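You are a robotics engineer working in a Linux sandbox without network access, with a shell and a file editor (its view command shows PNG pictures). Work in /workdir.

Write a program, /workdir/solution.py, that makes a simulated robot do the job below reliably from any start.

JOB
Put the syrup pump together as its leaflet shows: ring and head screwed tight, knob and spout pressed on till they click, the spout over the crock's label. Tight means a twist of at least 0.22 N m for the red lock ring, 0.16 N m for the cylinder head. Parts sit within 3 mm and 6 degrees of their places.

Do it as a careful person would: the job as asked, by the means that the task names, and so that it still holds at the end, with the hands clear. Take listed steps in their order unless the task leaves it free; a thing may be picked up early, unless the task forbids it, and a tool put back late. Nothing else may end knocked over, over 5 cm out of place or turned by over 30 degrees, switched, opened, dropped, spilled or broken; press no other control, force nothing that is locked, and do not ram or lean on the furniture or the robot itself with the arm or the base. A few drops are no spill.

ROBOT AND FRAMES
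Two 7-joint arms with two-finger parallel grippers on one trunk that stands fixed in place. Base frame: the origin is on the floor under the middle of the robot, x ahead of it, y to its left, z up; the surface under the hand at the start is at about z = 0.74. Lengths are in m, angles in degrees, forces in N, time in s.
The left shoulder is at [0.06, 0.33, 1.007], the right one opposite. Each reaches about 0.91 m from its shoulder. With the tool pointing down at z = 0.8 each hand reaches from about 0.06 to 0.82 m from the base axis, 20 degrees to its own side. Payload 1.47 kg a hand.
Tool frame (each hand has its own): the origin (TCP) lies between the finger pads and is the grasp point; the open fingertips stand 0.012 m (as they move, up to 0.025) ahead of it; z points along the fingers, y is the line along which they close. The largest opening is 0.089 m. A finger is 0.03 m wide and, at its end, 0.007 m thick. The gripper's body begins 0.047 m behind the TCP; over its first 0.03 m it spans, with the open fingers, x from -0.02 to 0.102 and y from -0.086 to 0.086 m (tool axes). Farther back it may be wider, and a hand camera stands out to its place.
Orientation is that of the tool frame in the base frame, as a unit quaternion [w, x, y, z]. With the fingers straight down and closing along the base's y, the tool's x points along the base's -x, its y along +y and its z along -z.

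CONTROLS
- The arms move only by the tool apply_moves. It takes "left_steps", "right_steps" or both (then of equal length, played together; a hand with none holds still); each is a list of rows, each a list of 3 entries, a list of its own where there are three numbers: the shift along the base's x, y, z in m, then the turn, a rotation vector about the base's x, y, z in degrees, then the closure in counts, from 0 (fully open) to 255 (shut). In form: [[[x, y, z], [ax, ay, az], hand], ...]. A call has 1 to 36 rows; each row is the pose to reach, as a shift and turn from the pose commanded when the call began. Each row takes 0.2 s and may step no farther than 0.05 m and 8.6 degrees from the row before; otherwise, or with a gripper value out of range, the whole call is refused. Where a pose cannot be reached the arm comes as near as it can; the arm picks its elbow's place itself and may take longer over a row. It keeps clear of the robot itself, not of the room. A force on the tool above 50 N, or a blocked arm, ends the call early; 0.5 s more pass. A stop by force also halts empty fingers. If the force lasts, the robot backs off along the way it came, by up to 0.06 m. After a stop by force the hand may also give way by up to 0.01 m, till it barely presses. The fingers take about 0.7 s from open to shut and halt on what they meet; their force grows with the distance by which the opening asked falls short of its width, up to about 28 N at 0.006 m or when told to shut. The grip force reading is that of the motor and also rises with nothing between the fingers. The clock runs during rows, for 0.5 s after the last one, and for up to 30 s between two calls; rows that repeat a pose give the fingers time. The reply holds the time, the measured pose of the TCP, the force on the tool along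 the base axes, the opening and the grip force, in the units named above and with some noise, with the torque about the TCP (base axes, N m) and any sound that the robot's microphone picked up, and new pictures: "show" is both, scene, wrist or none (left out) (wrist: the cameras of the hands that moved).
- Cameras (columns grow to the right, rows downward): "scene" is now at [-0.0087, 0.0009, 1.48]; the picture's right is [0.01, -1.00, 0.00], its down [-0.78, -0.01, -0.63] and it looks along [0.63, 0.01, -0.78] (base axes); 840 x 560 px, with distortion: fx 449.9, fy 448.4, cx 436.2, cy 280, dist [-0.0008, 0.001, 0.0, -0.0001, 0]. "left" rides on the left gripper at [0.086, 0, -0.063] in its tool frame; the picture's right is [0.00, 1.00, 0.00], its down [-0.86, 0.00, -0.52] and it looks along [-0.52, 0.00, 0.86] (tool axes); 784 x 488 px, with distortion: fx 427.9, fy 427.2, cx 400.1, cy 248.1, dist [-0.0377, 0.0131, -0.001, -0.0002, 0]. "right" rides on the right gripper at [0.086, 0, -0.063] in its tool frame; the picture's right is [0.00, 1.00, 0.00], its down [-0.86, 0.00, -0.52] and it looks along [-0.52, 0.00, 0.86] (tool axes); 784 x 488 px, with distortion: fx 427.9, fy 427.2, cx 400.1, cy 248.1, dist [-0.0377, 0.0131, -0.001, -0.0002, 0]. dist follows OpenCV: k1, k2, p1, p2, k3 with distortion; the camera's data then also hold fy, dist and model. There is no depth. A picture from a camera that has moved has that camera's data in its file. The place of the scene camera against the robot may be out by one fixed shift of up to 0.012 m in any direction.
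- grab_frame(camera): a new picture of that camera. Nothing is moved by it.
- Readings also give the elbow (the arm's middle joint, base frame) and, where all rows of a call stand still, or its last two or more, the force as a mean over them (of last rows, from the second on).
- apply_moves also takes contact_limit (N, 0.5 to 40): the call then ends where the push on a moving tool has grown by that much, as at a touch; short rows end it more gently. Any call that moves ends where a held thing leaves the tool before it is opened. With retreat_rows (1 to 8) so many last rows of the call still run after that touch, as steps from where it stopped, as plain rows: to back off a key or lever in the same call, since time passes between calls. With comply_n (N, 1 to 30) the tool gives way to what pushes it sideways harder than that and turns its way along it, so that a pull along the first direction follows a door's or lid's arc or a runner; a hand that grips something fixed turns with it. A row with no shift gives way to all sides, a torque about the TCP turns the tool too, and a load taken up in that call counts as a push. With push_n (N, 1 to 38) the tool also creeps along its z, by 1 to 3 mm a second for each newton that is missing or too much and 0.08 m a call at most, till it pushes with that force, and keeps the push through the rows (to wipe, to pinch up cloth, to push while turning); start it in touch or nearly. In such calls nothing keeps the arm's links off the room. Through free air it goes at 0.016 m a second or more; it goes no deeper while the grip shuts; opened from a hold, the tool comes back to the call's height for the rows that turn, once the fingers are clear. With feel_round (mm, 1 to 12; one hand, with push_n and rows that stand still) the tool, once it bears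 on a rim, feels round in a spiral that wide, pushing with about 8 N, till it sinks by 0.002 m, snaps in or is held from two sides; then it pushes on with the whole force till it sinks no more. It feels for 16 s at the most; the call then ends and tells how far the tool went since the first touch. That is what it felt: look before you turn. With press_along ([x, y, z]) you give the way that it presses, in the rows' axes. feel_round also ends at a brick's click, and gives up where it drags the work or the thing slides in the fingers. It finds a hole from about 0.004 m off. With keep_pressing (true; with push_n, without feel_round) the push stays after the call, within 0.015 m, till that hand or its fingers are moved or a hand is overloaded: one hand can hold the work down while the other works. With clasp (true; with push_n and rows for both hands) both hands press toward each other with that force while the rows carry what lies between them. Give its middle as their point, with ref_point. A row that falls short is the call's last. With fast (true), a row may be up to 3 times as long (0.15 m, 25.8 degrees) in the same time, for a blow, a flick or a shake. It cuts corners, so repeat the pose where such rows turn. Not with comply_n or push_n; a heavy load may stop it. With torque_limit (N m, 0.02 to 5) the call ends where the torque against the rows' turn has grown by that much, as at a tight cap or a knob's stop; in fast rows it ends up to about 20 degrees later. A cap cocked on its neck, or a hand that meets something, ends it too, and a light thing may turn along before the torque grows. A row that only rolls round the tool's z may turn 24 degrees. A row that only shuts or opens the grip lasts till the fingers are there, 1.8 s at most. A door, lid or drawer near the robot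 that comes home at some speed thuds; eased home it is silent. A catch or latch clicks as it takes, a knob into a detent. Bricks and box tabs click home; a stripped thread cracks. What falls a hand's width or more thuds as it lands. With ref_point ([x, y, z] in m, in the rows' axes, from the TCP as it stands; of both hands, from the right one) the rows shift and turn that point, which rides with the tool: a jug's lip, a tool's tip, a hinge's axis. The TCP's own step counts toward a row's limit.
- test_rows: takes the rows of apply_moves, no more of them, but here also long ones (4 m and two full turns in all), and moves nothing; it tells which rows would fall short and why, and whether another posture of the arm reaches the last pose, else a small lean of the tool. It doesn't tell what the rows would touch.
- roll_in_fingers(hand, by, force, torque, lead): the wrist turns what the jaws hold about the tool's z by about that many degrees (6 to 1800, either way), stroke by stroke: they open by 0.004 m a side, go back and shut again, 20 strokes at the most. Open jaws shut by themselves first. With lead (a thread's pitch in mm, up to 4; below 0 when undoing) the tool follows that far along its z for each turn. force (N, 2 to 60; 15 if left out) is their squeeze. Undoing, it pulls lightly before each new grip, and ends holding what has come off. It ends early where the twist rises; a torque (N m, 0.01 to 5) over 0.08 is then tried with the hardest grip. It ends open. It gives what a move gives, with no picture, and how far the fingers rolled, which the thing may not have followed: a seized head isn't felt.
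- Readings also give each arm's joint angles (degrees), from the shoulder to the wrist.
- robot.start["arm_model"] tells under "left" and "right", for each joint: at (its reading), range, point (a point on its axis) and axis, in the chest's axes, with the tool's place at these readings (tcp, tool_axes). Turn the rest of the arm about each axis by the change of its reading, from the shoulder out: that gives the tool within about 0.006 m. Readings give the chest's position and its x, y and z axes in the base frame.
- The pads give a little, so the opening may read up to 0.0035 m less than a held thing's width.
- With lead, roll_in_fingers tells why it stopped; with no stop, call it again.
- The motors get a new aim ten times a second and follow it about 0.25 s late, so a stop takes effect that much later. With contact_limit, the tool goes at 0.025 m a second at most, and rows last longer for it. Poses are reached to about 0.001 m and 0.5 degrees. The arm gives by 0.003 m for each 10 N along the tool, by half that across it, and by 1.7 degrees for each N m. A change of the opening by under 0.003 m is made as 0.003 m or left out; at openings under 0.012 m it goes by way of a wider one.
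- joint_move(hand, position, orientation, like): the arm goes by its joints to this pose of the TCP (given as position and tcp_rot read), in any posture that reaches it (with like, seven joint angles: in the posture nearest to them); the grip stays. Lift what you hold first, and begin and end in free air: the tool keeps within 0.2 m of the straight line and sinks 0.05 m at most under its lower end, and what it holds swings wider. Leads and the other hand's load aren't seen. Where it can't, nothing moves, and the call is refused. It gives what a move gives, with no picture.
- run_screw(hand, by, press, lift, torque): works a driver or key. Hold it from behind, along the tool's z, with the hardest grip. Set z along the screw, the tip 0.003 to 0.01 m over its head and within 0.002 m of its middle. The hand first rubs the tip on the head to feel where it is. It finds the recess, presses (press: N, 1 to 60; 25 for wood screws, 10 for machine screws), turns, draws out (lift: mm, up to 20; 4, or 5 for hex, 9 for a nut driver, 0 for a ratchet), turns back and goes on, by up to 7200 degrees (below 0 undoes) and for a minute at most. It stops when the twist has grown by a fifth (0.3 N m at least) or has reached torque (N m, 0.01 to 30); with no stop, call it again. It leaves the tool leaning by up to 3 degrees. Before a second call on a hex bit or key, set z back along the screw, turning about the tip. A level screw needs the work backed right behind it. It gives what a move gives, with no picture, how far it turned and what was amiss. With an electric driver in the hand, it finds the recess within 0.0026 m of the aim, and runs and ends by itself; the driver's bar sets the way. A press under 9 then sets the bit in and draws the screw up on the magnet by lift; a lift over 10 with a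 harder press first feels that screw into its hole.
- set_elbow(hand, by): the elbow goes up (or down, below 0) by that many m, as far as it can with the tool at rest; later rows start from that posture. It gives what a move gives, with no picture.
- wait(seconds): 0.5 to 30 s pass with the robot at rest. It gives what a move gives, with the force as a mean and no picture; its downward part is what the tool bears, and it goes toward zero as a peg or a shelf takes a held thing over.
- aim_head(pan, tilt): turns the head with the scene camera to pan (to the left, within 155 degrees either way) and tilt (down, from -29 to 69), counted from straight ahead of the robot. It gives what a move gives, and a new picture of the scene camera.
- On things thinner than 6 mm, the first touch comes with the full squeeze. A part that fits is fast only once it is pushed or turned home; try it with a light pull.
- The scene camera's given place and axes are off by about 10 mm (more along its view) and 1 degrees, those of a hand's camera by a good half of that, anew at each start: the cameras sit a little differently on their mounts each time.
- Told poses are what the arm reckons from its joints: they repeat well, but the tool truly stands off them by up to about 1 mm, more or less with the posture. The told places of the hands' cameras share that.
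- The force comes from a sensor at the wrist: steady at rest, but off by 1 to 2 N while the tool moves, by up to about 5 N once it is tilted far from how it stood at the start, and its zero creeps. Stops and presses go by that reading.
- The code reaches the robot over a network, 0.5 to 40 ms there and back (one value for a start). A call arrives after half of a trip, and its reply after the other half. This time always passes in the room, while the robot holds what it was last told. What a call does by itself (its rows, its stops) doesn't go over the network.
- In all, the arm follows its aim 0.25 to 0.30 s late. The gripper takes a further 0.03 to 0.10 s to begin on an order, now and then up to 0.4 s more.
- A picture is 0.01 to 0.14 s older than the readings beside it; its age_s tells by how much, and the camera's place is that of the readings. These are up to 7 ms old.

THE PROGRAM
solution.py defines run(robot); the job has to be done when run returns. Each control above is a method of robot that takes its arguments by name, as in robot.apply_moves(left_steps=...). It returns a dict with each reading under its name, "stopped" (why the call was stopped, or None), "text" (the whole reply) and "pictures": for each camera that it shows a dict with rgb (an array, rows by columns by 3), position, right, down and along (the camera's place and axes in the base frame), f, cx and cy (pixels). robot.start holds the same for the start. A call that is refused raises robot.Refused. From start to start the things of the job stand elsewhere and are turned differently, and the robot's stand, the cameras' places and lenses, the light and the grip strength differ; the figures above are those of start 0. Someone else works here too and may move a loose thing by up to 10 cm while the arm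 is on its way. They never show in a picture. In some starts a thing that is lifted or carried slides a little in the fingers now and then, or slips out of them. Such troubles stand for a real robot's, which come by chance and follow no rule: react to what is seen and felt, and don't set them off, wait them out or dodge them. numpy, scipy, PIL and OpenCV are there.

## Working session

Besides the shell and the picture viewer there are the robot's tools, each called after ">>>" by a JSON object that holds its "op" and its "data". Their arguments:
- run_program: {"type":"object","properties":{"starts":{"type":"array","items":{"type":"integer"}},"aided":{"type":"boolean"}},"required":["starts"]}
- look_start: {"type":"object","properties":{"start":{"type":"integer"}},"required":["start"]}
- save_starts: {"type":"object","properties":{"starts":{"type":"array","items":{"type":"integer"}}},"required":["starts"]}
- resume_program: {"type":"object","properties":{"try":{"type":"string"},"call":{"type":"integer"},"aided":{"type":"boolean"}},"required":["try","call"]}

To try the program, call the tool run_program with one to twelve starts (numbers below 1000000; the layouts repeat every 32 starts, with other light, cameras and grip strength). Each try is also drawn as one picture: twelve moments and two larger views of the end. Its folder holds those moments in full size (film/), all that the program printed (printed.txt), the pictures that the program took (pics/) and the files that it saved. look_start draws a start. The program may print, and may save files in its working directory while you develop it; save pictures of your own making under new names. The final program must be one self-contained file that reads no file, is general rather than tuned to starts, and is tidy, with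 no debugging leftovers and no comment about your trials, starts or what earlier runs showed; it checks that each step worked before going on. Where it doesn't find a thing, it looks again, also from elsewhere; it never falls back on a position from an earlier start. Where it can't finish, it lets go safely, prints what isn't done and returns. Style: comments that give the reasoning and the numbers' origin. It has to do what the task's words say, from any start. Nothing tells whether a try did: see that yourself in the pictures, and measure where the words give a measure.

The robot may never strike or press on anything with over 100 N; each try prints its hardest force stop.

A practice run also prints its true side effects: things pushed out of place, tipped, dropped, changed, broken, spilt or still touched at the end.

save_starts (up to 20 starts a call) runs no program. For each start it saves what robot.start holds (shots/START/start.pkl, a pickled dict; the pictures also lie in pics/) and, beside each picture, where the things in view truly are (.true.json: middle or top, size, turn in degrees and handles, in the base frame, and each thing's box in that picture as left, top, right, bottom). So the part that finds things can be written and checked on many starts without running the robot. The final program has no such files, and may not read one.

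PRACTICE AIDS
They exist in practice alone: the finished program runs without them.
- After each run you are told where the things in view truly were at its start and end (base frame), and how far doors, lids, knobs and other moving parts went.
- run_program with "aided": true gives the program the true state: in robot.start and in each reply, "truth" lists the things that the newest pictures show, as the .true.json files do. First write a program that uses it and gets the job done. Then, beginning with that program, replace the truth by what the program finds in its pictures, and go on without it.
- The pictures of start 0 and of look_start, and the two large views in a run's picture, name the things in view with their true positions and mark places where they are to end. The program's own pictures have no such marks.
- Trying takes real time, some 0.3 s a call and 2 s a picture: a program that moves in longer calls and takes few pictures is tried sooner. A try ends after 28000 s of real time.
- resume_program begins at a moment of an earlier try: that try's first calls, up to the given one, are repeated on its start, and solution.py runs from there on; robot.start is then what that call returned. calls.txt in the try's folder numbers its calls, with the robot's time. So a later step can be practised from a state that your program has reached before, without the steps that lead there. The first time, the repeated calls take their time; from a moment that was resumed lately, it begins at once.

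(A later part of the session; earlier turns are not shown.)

View /workdir/dev/a.png

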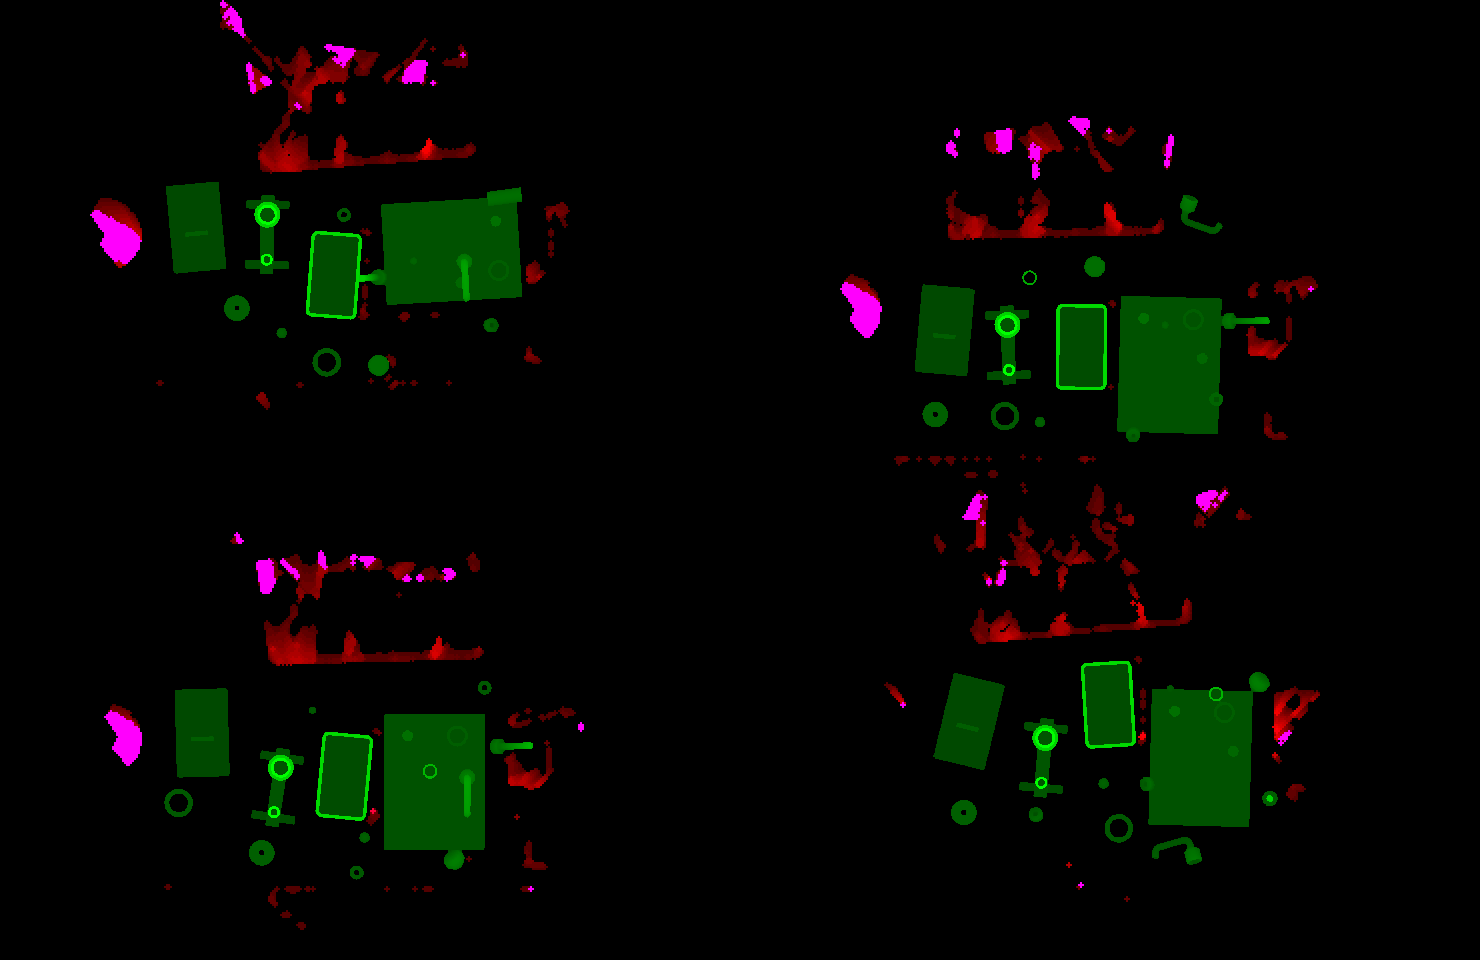

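```bash
cd /workdir && ls -la . src dev && wc -l src/* && cat src/00_head* src/10_geom* src/20_shapes*
```

```text
.:
total 76
drwxr-xr-x  8 agent agent  4096 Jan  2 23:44 .
drwxr-xr-x 22 root  root   4096 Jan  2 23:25 ..
drwxr-xr-x  2 agent agent  4096 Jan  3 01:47 dev
drwxr-xr-x  2 agent agent  4096 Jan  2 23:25 pics
drwxr-xr-x 29 agent agent  4096 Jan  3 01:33 runs
drwxr-xr-x 34 agent agent  4096 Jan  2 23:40 shots
-rw-r--r--  1 agent agent 41514 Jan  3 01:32 solution.py
drwxr-xr-x  2 agent agent  4096 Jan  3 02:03 src
drwxr-xr-x  3 agent agent  4096 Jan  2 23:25 start0

dev:
total 2076
drwxr-xr-x 2 agent agent   4096 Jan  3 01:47 .
drwxr-xr-x 8 agent agent   4096 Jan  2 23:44 ..
-rw-r--r-- 1 agent agent  10161 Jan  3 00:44 30_view_old.py
-rw-r--r-- 1 agent agent  59318 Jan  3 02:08 a.png
-rw-r--r-- 1 agent agent  56985 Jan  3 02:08 b.png
-rw-r--r-- 1 agent agent   1645 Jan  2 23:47 ba.pkl
-rw-r--r-- 1 agent agent   2218 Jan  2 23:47 ba.py
-rw-r--r-- 1 agent agent   2637 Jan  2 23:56 cal1.py
-rw-r--r-- 1 agent agent   2746 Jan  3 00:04 cal2.py
-rw-r--r-- 1 agent agent    457 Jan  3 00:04 cal2_12.pkl
-rw-r--r-- 1 agent agent    457 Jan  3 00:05 cal2_13.pkl
-rw-r--r-- 1 agent agent    457 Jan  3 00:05 cal2_14.pkl
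-rw-r--r-- 1 agent agent    457 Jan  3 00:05 cal2_18.pkl
-rw-r--r-- 1 agent agent    457 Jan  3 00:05 cal2_20.pkl
-rw-r--r-- 1 agent agent    457 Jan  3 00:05 cal2_27.pkl
-rw-r--r-- 1 agent agent    457 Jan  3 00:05 cal2_29.pkl
-rw-r--r-- 1 agent agent    457 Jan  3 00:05 cal2_30.pkl
-rw-r--r-- 1 agent agent   2357 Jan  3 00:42 cal3.py
-rw-r--r-- 1 agent agent    781 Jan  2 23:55 cal_12.pkl
-rw-r--r-- 1 agent agent    781 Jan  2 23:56 cal_13.pkl
-rw-r--r-- 1 agent agent    781 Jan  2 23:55 cal_14.pkl
-rw-r--r-- 1 agent agent    781 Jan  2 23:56 cal_18.pkl
-rw-r--r-- 1 agent agent    781 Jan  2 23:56 cal_20.pkl
-rw-r--r-- 1 agent agent    781 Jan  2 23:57 cal_27.pkl
-rw-r--r-- 1 agent agent    781 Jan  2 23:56 cal_29.pkl
-rw-r--r-- 1 agent agent    781 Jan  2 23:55 cal_30.pkl
-rw-r--r-- 1 agent agent   3166 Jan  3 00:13 exp1.py
-rw-r--r-- 1 agent agent   1055 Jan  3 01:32 exp10.py
-rw-r--r-- 1 agent agent   2484 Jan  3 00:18 exp2.py
-rw-r--r-- 1 agent agent   1883 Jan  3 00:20 exp3.py
-rw-r--r-- 1 agent agent   1227 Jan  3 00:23 exp4.py
-rw-r--r-- 1 agent agent    580 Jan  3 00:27 exp5.py
-rw-r--r-- 1 agent agent   1141 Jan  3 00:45 exp6.py
-rw-r--r-- 1 agent agent   1345 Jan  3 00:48 exp7.py
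-rw-r--r-- 1 agent agent   2459 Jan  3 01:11 exp8.py
-rw-r--r-- 1 agent agent   1563 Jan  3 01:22 exp9.py
-rw-r--r-- 1 agent agent   8720 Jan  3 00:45 exp_base.py
-rw-r--r-- 1 agent agent   2650 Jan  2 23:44 explore2.py
-rw-r--r-- 1 agent agent   3534 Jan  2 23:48 explore3.py
-rw-r--r-- 1 agent agent   3453 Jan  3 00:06 fc.pkl
-rw-r--r-- 1 agent agent   3274 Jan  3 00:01 fing.py
-rw-r--r-- 1 agent agent   2151 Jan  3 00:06 fing2.py
-rw-r--r-- 1 agent agent   4031 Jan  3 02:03 lib.py
-rw-r--r-- 1 agent agent   3462 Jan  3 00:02 lib0.py
-rwxr-xr-x 1 agent agent    295 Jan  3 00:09 mk.sh
-rw-r--r-- 1 agent agent   2916 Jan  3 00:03 models0.py
-rw-r--r-- 1 agent agent    584 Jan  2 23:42 mont.py
-rw-r--r-- 1 agent agent    883 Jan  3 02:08 o1.txt
-rw-r--r-- 1 agent agent    886 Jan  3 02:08 o2.txt
-rw-r--r-- 1 agent agent    952 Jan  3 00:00 par.pkl
-rw-r--r-- 1 agent agent   1081 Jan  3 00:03 r004.py
-rw-r--r-- 1 agent agent   1357 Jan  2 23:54 ring.pkl
-rw-r--r-- 1 agent agent   2084 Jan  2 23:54 ring.py
-rw-r--r-- 1 agent agent   2562 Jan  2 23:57 shape1.py
-rw-r--r-- 1 agent agent   3326 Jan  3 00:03 shape2.py
-rw-r--r-- 1 agent agent 819393 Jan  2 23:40 sheet0.jpg
-rw-r--r-- 1 agent agent 818875 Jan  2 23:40 sheet1.jpg
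-rw-r--r-- 1 agent agent    882 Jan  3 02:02 t.py
-rw-r--r-- 1 agent agent    610 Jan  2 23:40 tab.py
-rw-r--r-- 1 agent agent  31208 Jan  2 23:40 tab.txt
-rw-r--r-- 1 agent agent  80152 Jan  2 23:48 truth.pkl
-rw-r--r-- 1 agent agent   1038 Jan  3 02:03 ts.py

src:
total 76
drwxr-xr-x 2 agent agent  4096 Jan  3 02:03 .
drwxr-xr-x 8 agent agent  4096 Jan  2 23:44 ..
-rw-r--r-- 1 agent agent   310 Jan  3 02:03 00_head.py
-rw-r--r-- 1 agent agent  2250 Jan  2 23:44 10_geom.py
-rw-r--r-- 1 agent agent 10151 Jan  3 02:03 20_shapes.py
-rw-r--r-- 1 agent agent  3749 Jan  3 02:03 25_parts.py
-rw-r--r-- 1 agent agent  2250 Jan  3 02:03 28_hand.py
-rw-r--r-- 1 agent agent 13621 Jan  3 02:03 30_view.py
-rw-r--r-- 1 agent agent  5590 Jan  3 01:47 35_search.py
-rw-r--r-- 1 agent agent 11840 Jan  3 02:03 40_bench.py
-rw-r--r-- 1 agent agent  3781 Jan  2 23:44 50_chain.py
   11 src/00_head.py
   76 src/10_geom.py
  228 src/20_shapes.py
   65 src/25_parts.py
   51 src/28_hand.py
  252 src/30_view.py
  117 src/35_search.py
  248 src/40_bench.py
   70 src/50_chain.py
 1118 total
"""Puts the syrup pump together, in the order of its leaflet."""
from copy import copy
from dataclasses import dataclass
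from functools import cached_property, lru_cache

import numpy as np
import cv2
from scipy import ndimage
from scipy.spatial import ConvexHull
from scipy.spatial.transform import Rotation

# ---------------------------------------------------------------------------------------------
# Poses (4 x 4 matrices; lengths in m, angles in degrees)
# ---------------------------------------------------------------------------------------------

MM = 0.001
X, Y, Z = np.eye(3)
DOWN = np.diag([-1.0, 1.0, -1.0])  # fingers straight down, the camera on the robot's side


def norm(v):
    return np.linalg.norm(v, axis=-1)


def unit(v):
    v = np.asarray(v, float)
    return v / np.maximum(norm(v), 1e-12)[..., None]


def turn(axis, degrees):
    """Rotation matrix (one for each angle, if several are given) about an axis."""
    return Rotation.from_rotvec(np.multiply.outer(np.radians(degrees), axis)).as_matrix()


def turn_vector(rotation):
    return Rotation.from_matrix(rotation).as_rotvec(degrees=True)


def turn_onto(a, b):
    """The shortest rotation that takes direction a to direction b."""
    return Rotation.align_vectors([unit(b)], [unit(a)])[0].as_matrix()


def angle_between(a, b):
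    return np.degrees(np.arccos(np.clip(np.sum(unit(a) * unit(b), -1), -1, 1)))


def wrapped(degrees):
    return (degrees + 180) % 360 - 180


def pose(rotation=np.eye(3), place=(0, 0, 0)):
    place = np.asarray(place, float)
    out = np.zeros(np.broadcast_shapes(rotation.shape[:-2], place.shape[:-1]) + (4, 4))
    out[..., :3, :3], out[..., :3, 3], out[..., 3, 3] = rotation, place, 1
    return out


def inverse(frame):
    return np.linalg.inv(frame)


def carry(frame, points):
    """Points given in a frame (or in each of several), seen from the frame's parent."""
    points = np.asarray(points, float)
    place = frame[..., :3, 3] if points.ndim == 1 else frame[..., None, :3, 3]
    return points @ np.swapaxes(frame[..., :3, :3], -1, -2) + place


def shifted(frame, by):
    return pose(frame[..., :3, :3], frame[..., :3, 3] + by)


def turned(frame, rotation, about):
    """A frame turned about a point, both given in its parent."""
    return pose(rotation, about - rotation @ about) @ frame


def heading(frame):
    """How far a frame's x axis is turned about the vertical."""
    return np.degrees(np.arctan2(frame[..., 1, 0], frame[..., 0, 0]))


def lean(frame):
    return angle_between(frame[..., :3, 2], Z)


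# ---------------------------------------------------------------------------------------------
# Solids. Each tells which points it holds, gives points on its skin, and gives the edges that
# an eye sees of it as rows of (point, direction, length). Their sizes are given in mm.
# ---------------------------------------------------------------------------------------------

def edge_rows(points, directions, lengths):
    lengths = np.broadcast_to(lengths, points.shape[:-1])[..., None]
    directions = np.broadcast_to(directions, points.shape)
    return np.concatenate([points, directions, lengths], -1).reshape(-1, 7)


def look_up(grid, low, cell, *places):
    """The values of a grid at places given by their coordinates; beyond it, of its rim."""
    index = [((place - start) / cell + 0.5).astype(int) for place, start in zip(places, low)]
    return grid.take(np.ravel_multi_index(index, grid.shape, mode='clip'))


def spaced(start, end, step):
    """Points spread evenly between two points, at most a step apart."""
    count = int(norm(end - start) / step) + 1
    return start + np.outer((np.arange(count) + 0.5) / count, end - start)


class Solid:
    @cached_property
    def hull(self):
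        skin = self.skin()
        return skin[ConvexHull(skin).vertices]

    @cached_property
    def bounds(self):
        return np.array([self.hull.min(0), self.hull.max(0)])

    def hides(self, points, eye):
        """For each point, whether the solid is in the eye's way, by probing along the ray."""
        rays = eye - points + 1e-9
        near, far = (self.bounds[:, None] - points) / rays
        enter = np.maximum(np.minimum(near, far).max(1), 0)
        leave = np.minimum(np.maximum(near, far).min(1), 1)
        hit = leave > enter
        if hit.any():
            count = int(np.max((leave - enter)[hit] * norm(rays[hit])) / (2 * MM)) + 10
            shares = np.linspace(enter[hit], leave[hit], count)
            probes = points[hit].T[:, None] + shares * rays[hit].T[:, None]
            hit[hit] = self.holds(*probes).any(0)
        return hit


class Turned(Solid):
    """A section (radius, height; anticlockwise) swept round an upright axis.

    With half, it is swept round a rectangle of these half sides instead: a box or a tub.
    """

    CELL = 0.2 * MM

    def __init__(self, section, at=(0, 0), half=(0, 0)):
        self.section = np.array(section, float) * MM
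        self.at, self.half = np.array([*at, 0]) * MM, np.array([*half, 0]) * MM
        along = unit(np.roll(self.section, -1, 0) - self.section)
        before = np.roll(along, 1, 0)
        self.normals = along[:, ::-1] * [1, -1]
        self.convex = before[:, 0] * along[:, 1] > before[:, 1] * along[:, 0]
        self.sharp = angle_between(before, along) > 33  # blunter corners show no clear edge
        self.step = 3 * MM if any(half) else 1.5 * MM
        self.feet, self.outward = self._stations()
        self.low = self.section.min(0) - 2 * self.CELL
        cells = np.round((self.section - self.low) / self.CELL).astype(np.int32)
        mask = cv2.fillPoly(np.zeros(cells.max(0)[::-1] + 3, np.uint8), [cells], 1)
        # Shrunk by 0.4 mm, so that a ray that grazes the skin doesn't count as blocked.
        self.mask = cv2.erode(mask, np.ones((5, 5), np.uint8)).T.copy() > 0

    def _stations(self):
        count = int(np.clip(self.section[:, 0].max() / MM, 6, 18))
        signs = np.array([[1, 1, 0], [-1, 1, 0], [-1, -1, 0], [1, -1, 0], [1, 1, 0]])
        corners = self.at + signs * self.half
        feet, angles = [], []
        for i in range(4):
            run = list(spaced(corners[i], corners[i + 1], self.step)) if self.half.any() else []
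            feet += [corners[i]] * count + run
            angles += list(90 * (i + (np.arange(count) + 0.5) / count)) + [90 * (i + 1)] * len(run)
        return np.array(feet), turn(Z, angles) @ X

    def _swept(self, section):
        return self.feet[:, None] + self.outward[:, None] * section[:, :1] + Z * section[:, 1:]

    def holds(self, x, y, z):
        x = np.maximum(abs(x - self.at[0]) - self.half[0], 0)
        y = np.maximum(abs(y - self.at[1]) - self.half[1], 0)
        return look_up(self.mask, self.low, self.CELL, np.sqrt(x * x + y * y).clip(1 * MM), z)

    def skin(self):
        ends = zip(self.section, np.roll(self.section, -1, 0))
        section = np.vstack([self.section] + [spaced(a, b, 3 * MM) for a, b in ends])
        points = [self._swept(section).reshape(-1, 3)]
        if self.half.any():
            x, y = np.meshgrid(*[np.arange(-h, h, 3 * MM) for h in self.half[:2]])
            flat = np.c_[x.ravel(), y.ravel(), np.zeros(x.size)] + self.at
            points += [flat + z * Z for radius, z in self.section if radius == 0]
        return np.vstack(points)

    def edges(self, eye):
        corners = self._swept(self.section)
        normals = self.outward[:, None] * self.normals[:, :1] + Z * self.normals[:, 1:]
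        facing = np.sum(normals * (eye - corners), -1)
        front, front_before = facing > 0, np.roll(facing > 0, 1, 1)
        shown = ((front != front_before) & self.convex) | (front & front_before & self.sharp)
        shown &= self.section[:, 0] > 0
        lengths = norm(np.roll(corners, 1, 0) - np.roll(corners, -1, 0)) / 2
        rows = [edge_rows(corners, np.cross(Z, self.outward)[:, None], lengths)[shown.ravel()]]
        # Where a face turns away from the eye between two stations, its flank is an outline.
        for i, j in zip(*np.nonzero(front != np.roll(front, 1, 0))):
            share = facing[i, j] / (facing[i, j] - facing[i - 1, j])
            ring = corners[i] + share * (corners[i - 1] - corners[i])
            a, b = ring[j], ring[(j + 1) % len(ring)]
            points = spaced(a, b, self.step)
            rows.append(edge_rows(points, unit(b - a), norm(b - a) / len(points)))
        return np.vstack(rows)


class Pierced(Turned):
    """A plate with round holes, each given as (x, radius)."""

    def __init__(self, half, thickness, holes):
        super().__init__([(0, 0), (2, 0), (2, thickness), (0, thickness)],
                         half=np.subtract(half, 2))
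        self.holes = np.array(holes) * MM
        # A ring lines each hole; its outer corner is buried in the plate and never shows.
        self.linings = [Turned([(r, 0), (r + 4, thickness / 2), (r, thickness)], (x, 0))
                        for x, r in holes]

    def holds(self, x, y, z):
        clear = [(x - at) ** 2 + y ** 2 > (r + 0.4 * MM) ** 2 for at, r in self.holes]
        return super().holds(x, y, z) & np.all(clear, 0)

    def edges(self, eye):
        rims = np.vstack([lining.edges(eye) for lining in self.linings])
        buried = np.isclose(rims[:, 2], self.section[-1, 1] / 2)
        return np.vstack([super().edges(eye), rims[~buried]])


class Tube(Solid):
    """A round bar along a finely divided path."""

    CELL = 0.4 * MM

    def __init__(self, path, radius):
        self.path, self.radius = np.array(path) * MM, radius * MM
        self.steps = np.gradient(self.path, axis=0)
        low, high = self.bounds
        self.mask = np.zeros(np.int32((high - low) / self.CELL) + 2, bool)
        ball = np.argwhere(np.ones((41, 41, 41))) - 20
        ball = ball[norm(ball) < self.radius / self.CELL - 1]
        for a, b in zip(self.path, self.path[1:]):
            for point in spaced(a, b, 1.5 * MM):
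                self.mask[tuple((ball + np.int32((point - low) / self.CELL + 0.5)).T)] = True

    def holds(self, x, y, z):
        return look_up(self.mask, self.bounds[0], self.CELL, x, y, z)

    def skin(self):
        spokes = turn(Z, np.arange(0, 360, 30)) @ X * self.radius
        return np.vstack([point + spokes @ turn_onto(Z, step).T
                          for point, step in zip(self.path, self.steps)])

    def edges(self, eye):
        side = unit(np.cross(self.steps, eye - self.path)) * self.radius
        return edge_rows(np.stack([self.path + side, self.path - side]), unit(self.steps),
                         norm(self.steps))


class Ball(Solid):
    """A ball that rests on its frame's origin."""

    CIRCLE = turn(Z, np.arange(0, 360, 9)) @ X

    def __init__(self, radius):
        self.radius = radius * MM
        self.middle = self.radius * Z

    def holds(self, x, y, z):
        return x * x + y * y + (z - self.radius) ** 2 < (0.95 * self.radius) ** 2

    def skin(self):
        return self.middle + self.radius * np.vstack(self.CIRCLE @ turn(X, np.arange(0, 180, 15)))

    def edges(self, eye):
        toward = unit(eye - self.middle)
        spokes = self.CIRCLE @ turn_onto(Z, toward).T
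        return edge_rows(self.middle + self.radius * spokes, np.cross(toward, spokes),
                         2 * np.pi * self.radius / len(spokes))


class Shape:
    """Solids joined into one rigid thing."""

    def __init__(self, *solids):
        self.solids = solids
        skin = np.vstack([solid.skin() for solid in solids])
        self.low, self.high = skin.min(0), skin.max(0)
        self.middle, self.height = (self.low + self.high) / 2, self.high[2]
        self.reach = norm(skin - self.middle).max()
        self.skin = skin[np.unique(np.round(skin / (2 * MM)), axis=0, return_index=True)[1]]

    def hides(self, points, eye):
        """For each point, whether the shape is in the eye's way (both in the shape's frame)."""
        return np.any([solid.hides(points, eye) for solid in self.solids], 0)

    def edges(self, eye):
        rows = np.vstack([solid.edges(eye) for solid in self.solids])
        return rows[~self.hides(rows[:, :3], eye)]


class Group:
    """Shapes that sit unturned at given places in one frame, to be fitted as one."""

    def __init__(self, members):
        self.members = members
        self.middle = np.mean([shape.middle + place for shape, place in members], 0)

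    def edges(self, eye):
        rows = np.vstack([shape.edges(eye - place) + np.r_[place, 0, 0, 0, 0]
                          for shape, place in self.members])
        for shape, place in self.members:
            rows = rows[~shape.hides(rows[:, :3] - place, eye - place)]
        return rows
```

```bash
cd /workdir && cat src/25_parts* src/28_hand* src/50_chain*
```

```text
# ---------------------------------------------------------------------------------------------
# The pump's parts, in mm, as measured in close pictures. Each frame lies in the middle of the
# part's foot, with z up and x toward the label when the pump stands assembled.
# ---------------------------------------------------------------------------------------------

def slab(bottom, top, half, at=(0, 0), corner=2):
    return Turned([(0, bottom), (corner, bottom), (corner, top), (0, top)], at,
                  np.subtract(half, corner))


def post(radius, height, at=(0, 0), bore=0, bottom=0):
    return Turned([(bore, bottom), (radius, bottom), (radius, height), (bore, height)], at)


def bent(corners, radius):
    """An evenly divided path along straight runs, rounded at their corners."""
    corners = np.array(corners, float)
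    path = [corners[0]]
    for before, corner, after in zip(corners, corners[1:], corners[2:]):
        into, out = unit(corner - before), unit(after - corner)
        bend, axis = angle_between(into, out), unit(np.cross(into, out))
        start = corner - into * radius * np.tan(np.radians(bend / 2))
        centre = start + radius * np.cross(axis, into)
        path += list(centre + turn(axis, np.linspace(0, bend, 12)) @ (start - centre))
    path = np.array(path + [corners[-1]])
    run = np.r_[0, np.cumsum(norm(np.diff(path, axis=0)))]
    return np.stack([np.interp(np.linspace(0, run[-1], 80), run, c) for c in path.T], 1)


def coil(radius, height, turns, wire):
    """A spring's wire: so many open turns, and three quarters of a flat one at each end."""
    run = np.linspace(-0.75, turns + 0.75, 24 * turns)
    rise = wire + (height - 2 * wire) * np.clip(run / turns, 0, 1)
    return Tube(turn(Z, 360 * run) @ X * radius + np.outer(rise, Z), wire)


CROCK = Shape(Turned([(0, 0), (9, 0), (11, 1), (12, 3), (12, 97.5), (11.7, 98.7), (10.7, 99.7),
                      (9.5, 100), (8.3, 99.7), (7.3, 98.7), (7, 97.5), (7, 7), (6.2, 5.5),
                      (5.4, 4.6), (4, 4), (0, 4)], half=(73, 38)))
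CYLINDER_X, RISER_X = -40, 50
BODY = Shape(Turned([(15.3, 10), (19, 10), (19, 92), (25, 92), (25, 94), (19, 94), (19, 126.4),
                     (17.5, 128.6), (15.3, 128.6)], (CYLINDER_X, 0)),
             Turned([(7.9, 10), (11, 10), (11, 127.6), (10, 128.9), (7.9, 128.9)], (RISER_X, 0)),
             slab(2, 10, (78, 12.7)), *[slab(0, 5, (7.5, 43), (x, 0)) for x in (-60.3, 60.3)])
FIN_X = 12
COVER = Shape(Pierced((87, 52), 2, [(CYLINDER_X, 20), (RISER_X, 12)]),
              slab(2, 16, (3.5, 22), (FIN_X, 0), corner=1))
RING = Shape(post(27.6, 12, bore=19.45))
COLLAR = Shape(post(13, 12, bore=6.6))
HEAD = Shape(Turned([(20, 0), (24.7, 0), (24.7, 15), (23, 17), (6.5, 17), (6.5, 14), (20, 14)]))
KNOB = Shape(Turned([(6.2, 0), (11, 0), (20, 12), (20, 22), (16, 27), (0, 27), (0, 12), (6.2, 12)]))
PLUNGER = Shape(Turned([(0, 0), (13.7, 0), (14.7, 2), (14.7, 15), (5.9, 15), (5.9, 92.4),
                        (4.6, 95), (0, 95)]))
SPOUT = Shape(Turned([(12.4, 0), (14.8, 0), (14.8, 21.2), (8, 27.4), (0, 27.4), (0, 18),
                      (11.3, 18), (11.3, 2)]),
              Tube(bent([(0, 0, 27.4), (0, 0, 48.5), (67.4, 0, 48.5), (73.7, 0, 30)], 11), 5.8))
# The spring is told from other things by its wire, but measured better as a plain sleeve.
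WIRE = Shape(coil(12.6, 68, 10, 1.1))
SPRING = Shape(post(13.6, 68.4, bore=11.8, bottom=1.6))
LARGE_BALL, SMALL_BALL = Shape(Ball(9.5)), Shape(Ball(6.35))
# The drying board with its two pegs and its ring socket: not a part, but in the fingers' way.
BOARD = Shape(slab(0, 8, (135, 100)), post(10, 22, (15, -65), bottom=8),
              post(10, 28, (92, 54), bottom=8), post(20, 16, (92, -45), bore=16, bottom=8))


# ---------------------------------------------------------------------------------------------
# The hand, in its tool frame (figures from the robot's description)
# ---------------------------------------------------------------------------------------------

WIDEST = 0.0889
CAMERA = pose(turn(Y, -31) @ turn(Z, 90), [0.086, 0, -0.063])  # its nominal place


def fingertip(opening):
    """How far the fingertips stand ahead of the TCP: they swing on 55 mm links."""
    return np.sqrt(0.055 ** 2 - (opening / 2 - 0.009) ** 2) - 0.030


def finger_boxes(opening):
    """Both fingers as boxes (low, high): the thin end, the thicker shank and the knuckle."""
    one = np.array([[[-16, 0, -19], [16, 7, 0]], [[-16, 0, -37], [16, 14, -19]],
                    [[-14, 2, -68], [14, 34, -37]]]) * MM + [0, opening / 2, fingertip(opening)]
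    return np.vstack([one, np.sort(one * [1, -1, 1], axis=1)])


def hand_boxes(opening):
    """The fingers, the palm, the body behind it, the camera and the wrist's housing."""
    rest = [[[-22, -52, -80], [22, 52, -47]], [[-38, -50, -150], [38, 50, -80]],
            [[66, -16, -90], [106, 16, -60]], [[38, -8, -120], [90, 8, -80]],
            [[-45, -45, -290], [45, 45, -150]]]
    return np.vstack([finger_boxes(opening), np.array(rest) * MM])


def box_corners(box):
    return np.stack(np.meshgrid(*box.T), -1).reshape(-1, 3)


@lru_cache(8)
def hand_points(opening):
    """Points on the hand's skin, and which of them belong to the fingers' thin ends."""
    points, ends = [], []
    for i, (low, high) in enumerate(hand_boxes(opening)):
        step = (7 if i < 6 else 16) * MM
        grid = np.stack(np.meshgrid(*[np.linspace(a, b, int((b - a) / step) + 2)
                                      for a, b in zip(low, high)]), -1).reshape(-1, 3)
        points.append(grid[np.any((grid == low) | (grid == high), 1)])
        ends += [i in (0, 3)] * len(points[-1])
    return np.vstack(points), np.array(ends)


def gap_to_boxes(points, boxes):
    """Distance of points from the nearest of some boxes; below zero inside one."""
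    beyond = abs(points[..., None, :] - boxes.mean(1)) - np.ptp(boxes, axis=1) / 2
    return (norm(np.maximum(beyond, 0)) + np.minimum(beyond.max(-1), 0)).min(-1)


# ---------------------------------------------------------------------------------------------
# The arms
# ---------------------------------------------------------------------------------------------

class Chain:
    """Kinematics of one arm, from the model that the robot tells, for many postures at once."""

    # Elbow up and the arm in one upright plane: this keeps its links far from the bench.
    EASY = np.array([0, 20, 0, 90, 0, 70, 0.0])

    def __init__(self, model, chest):
        self.zero = np.array(model['at'])
        self.low, self.high = np.array(model['range']).T
        self.points = carry(chest, model['point'])
        self.axes = unit(model['axis']) @ chest[:3, :3].T
        tool_axes = Rotation.from_matrix(np.transpose(model['tool_axes'])).as_matrix()
        self.tool = chest @ pose(tool_axes, model['tcp'])
        self.shoulder = self.points[0]

    def forward(self, joints):
        """The tool's pose, and a point on each joint's axis with that axis."""
        frame = np.tile(np.eye(4), (len(joints), 1, 1))
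        points, axes = [], []
        for i, (point, axis) in enumerate(zip(self.points, self.axes)):
            points.append(carry(frame, point))
            axes.append(frame[:, :3, :3] @ axis)
            rotation = turn(axis, joints[:, i] - self.zero[i])
            frame = frame @ pose(rotation, point - rotation @ point)
        return frame @ self.tool, np.stack(points, 1), np.stack(axes, 1)

    def solve(self, goals, seed=None):
        """Postures for tool poses by damped least squares, and which of the poses they reach.

        Without a seed the spare freedom is drawn toward EASY. With one the posture changes as
        little as it can, as the robot's does over short rows, and the last joint isn't unwound.
        """
        if seed is None:
            joints = np.tile(self.EASY, (len(goals), 1))
            wrist = carry(goals, -0.25 * Z) - self.shoulder
            joints[:, 0] = np.degrees(np.arctan2(wrist[:, 1], wrist[:, 0])) * self.axes[0, 2]
            seen = inverse(self.forward(joints)[0]) @ goals
            joints[:, 6] = heading(seen) * np.sign(self.axes[6] @ self.tool[:3, 2])
        else:
            joints = np.array(np.broadcast_to(seed, (len(goals), 7)), float)
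        rounds = 24 if seed is None else 10
        for i in range(rounds):
            tool, points, axes = self.forward(joints)
            # A radian of the tool's turn counts like 0.2 m, about the length of the hand.
            twist = np.radians(turn_vector(goals[:, :3, :3] @ np.swapaxes(tool[:, :3, :3], 1, 2)))
            error = np.hstack([goals[:, :3, 3] - tool[:, :3, 3], 0.2 * twist])
            rates = np.dstack([np.cross(axes, tool[:, None, :3, 3] - points), 0.2 * axes])
            pull = np.zeros_like(joints)
            if seed is None and i < rounds - 6:
                pull[:, [2, 4]] = -np.radians(joints[:, [2, 4]]) * [0.5, 0.15]
            rest = error - np.einsum('njk,nj->nk', rates, pull)
            square = np.swapaxes(rates, 1, 2) @ rates + 1e-4 * np.eye(6)
            step = np.degrees(pull + (rates @ np.linalg.solve(square, rest[..., None]))[..., 0])
            joints += step / np.maximum(1, abs(step).max(1, keepdims=True) / 25)
            joints[:, :6] = np.clip(joints[:, :6], self.low[:6], self.high[:6])
            # The elbow is stretched straight at about 19 degrees; stay on the bent side.
            joints[:, 3] = np.maximum(joints[:, 3], 30)
        if seed is None:
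            joints[:, 6] = wrapped(joints[:, 6])
        return joints, (norm(error) < 1 * MM) & (self.room(joints) > 4)

    def room(self, joints):
        """Degrees left to the nearest end of a joint's range."""
        return np.minimum(joints - self.low, self.high - joints).min(-1)
```

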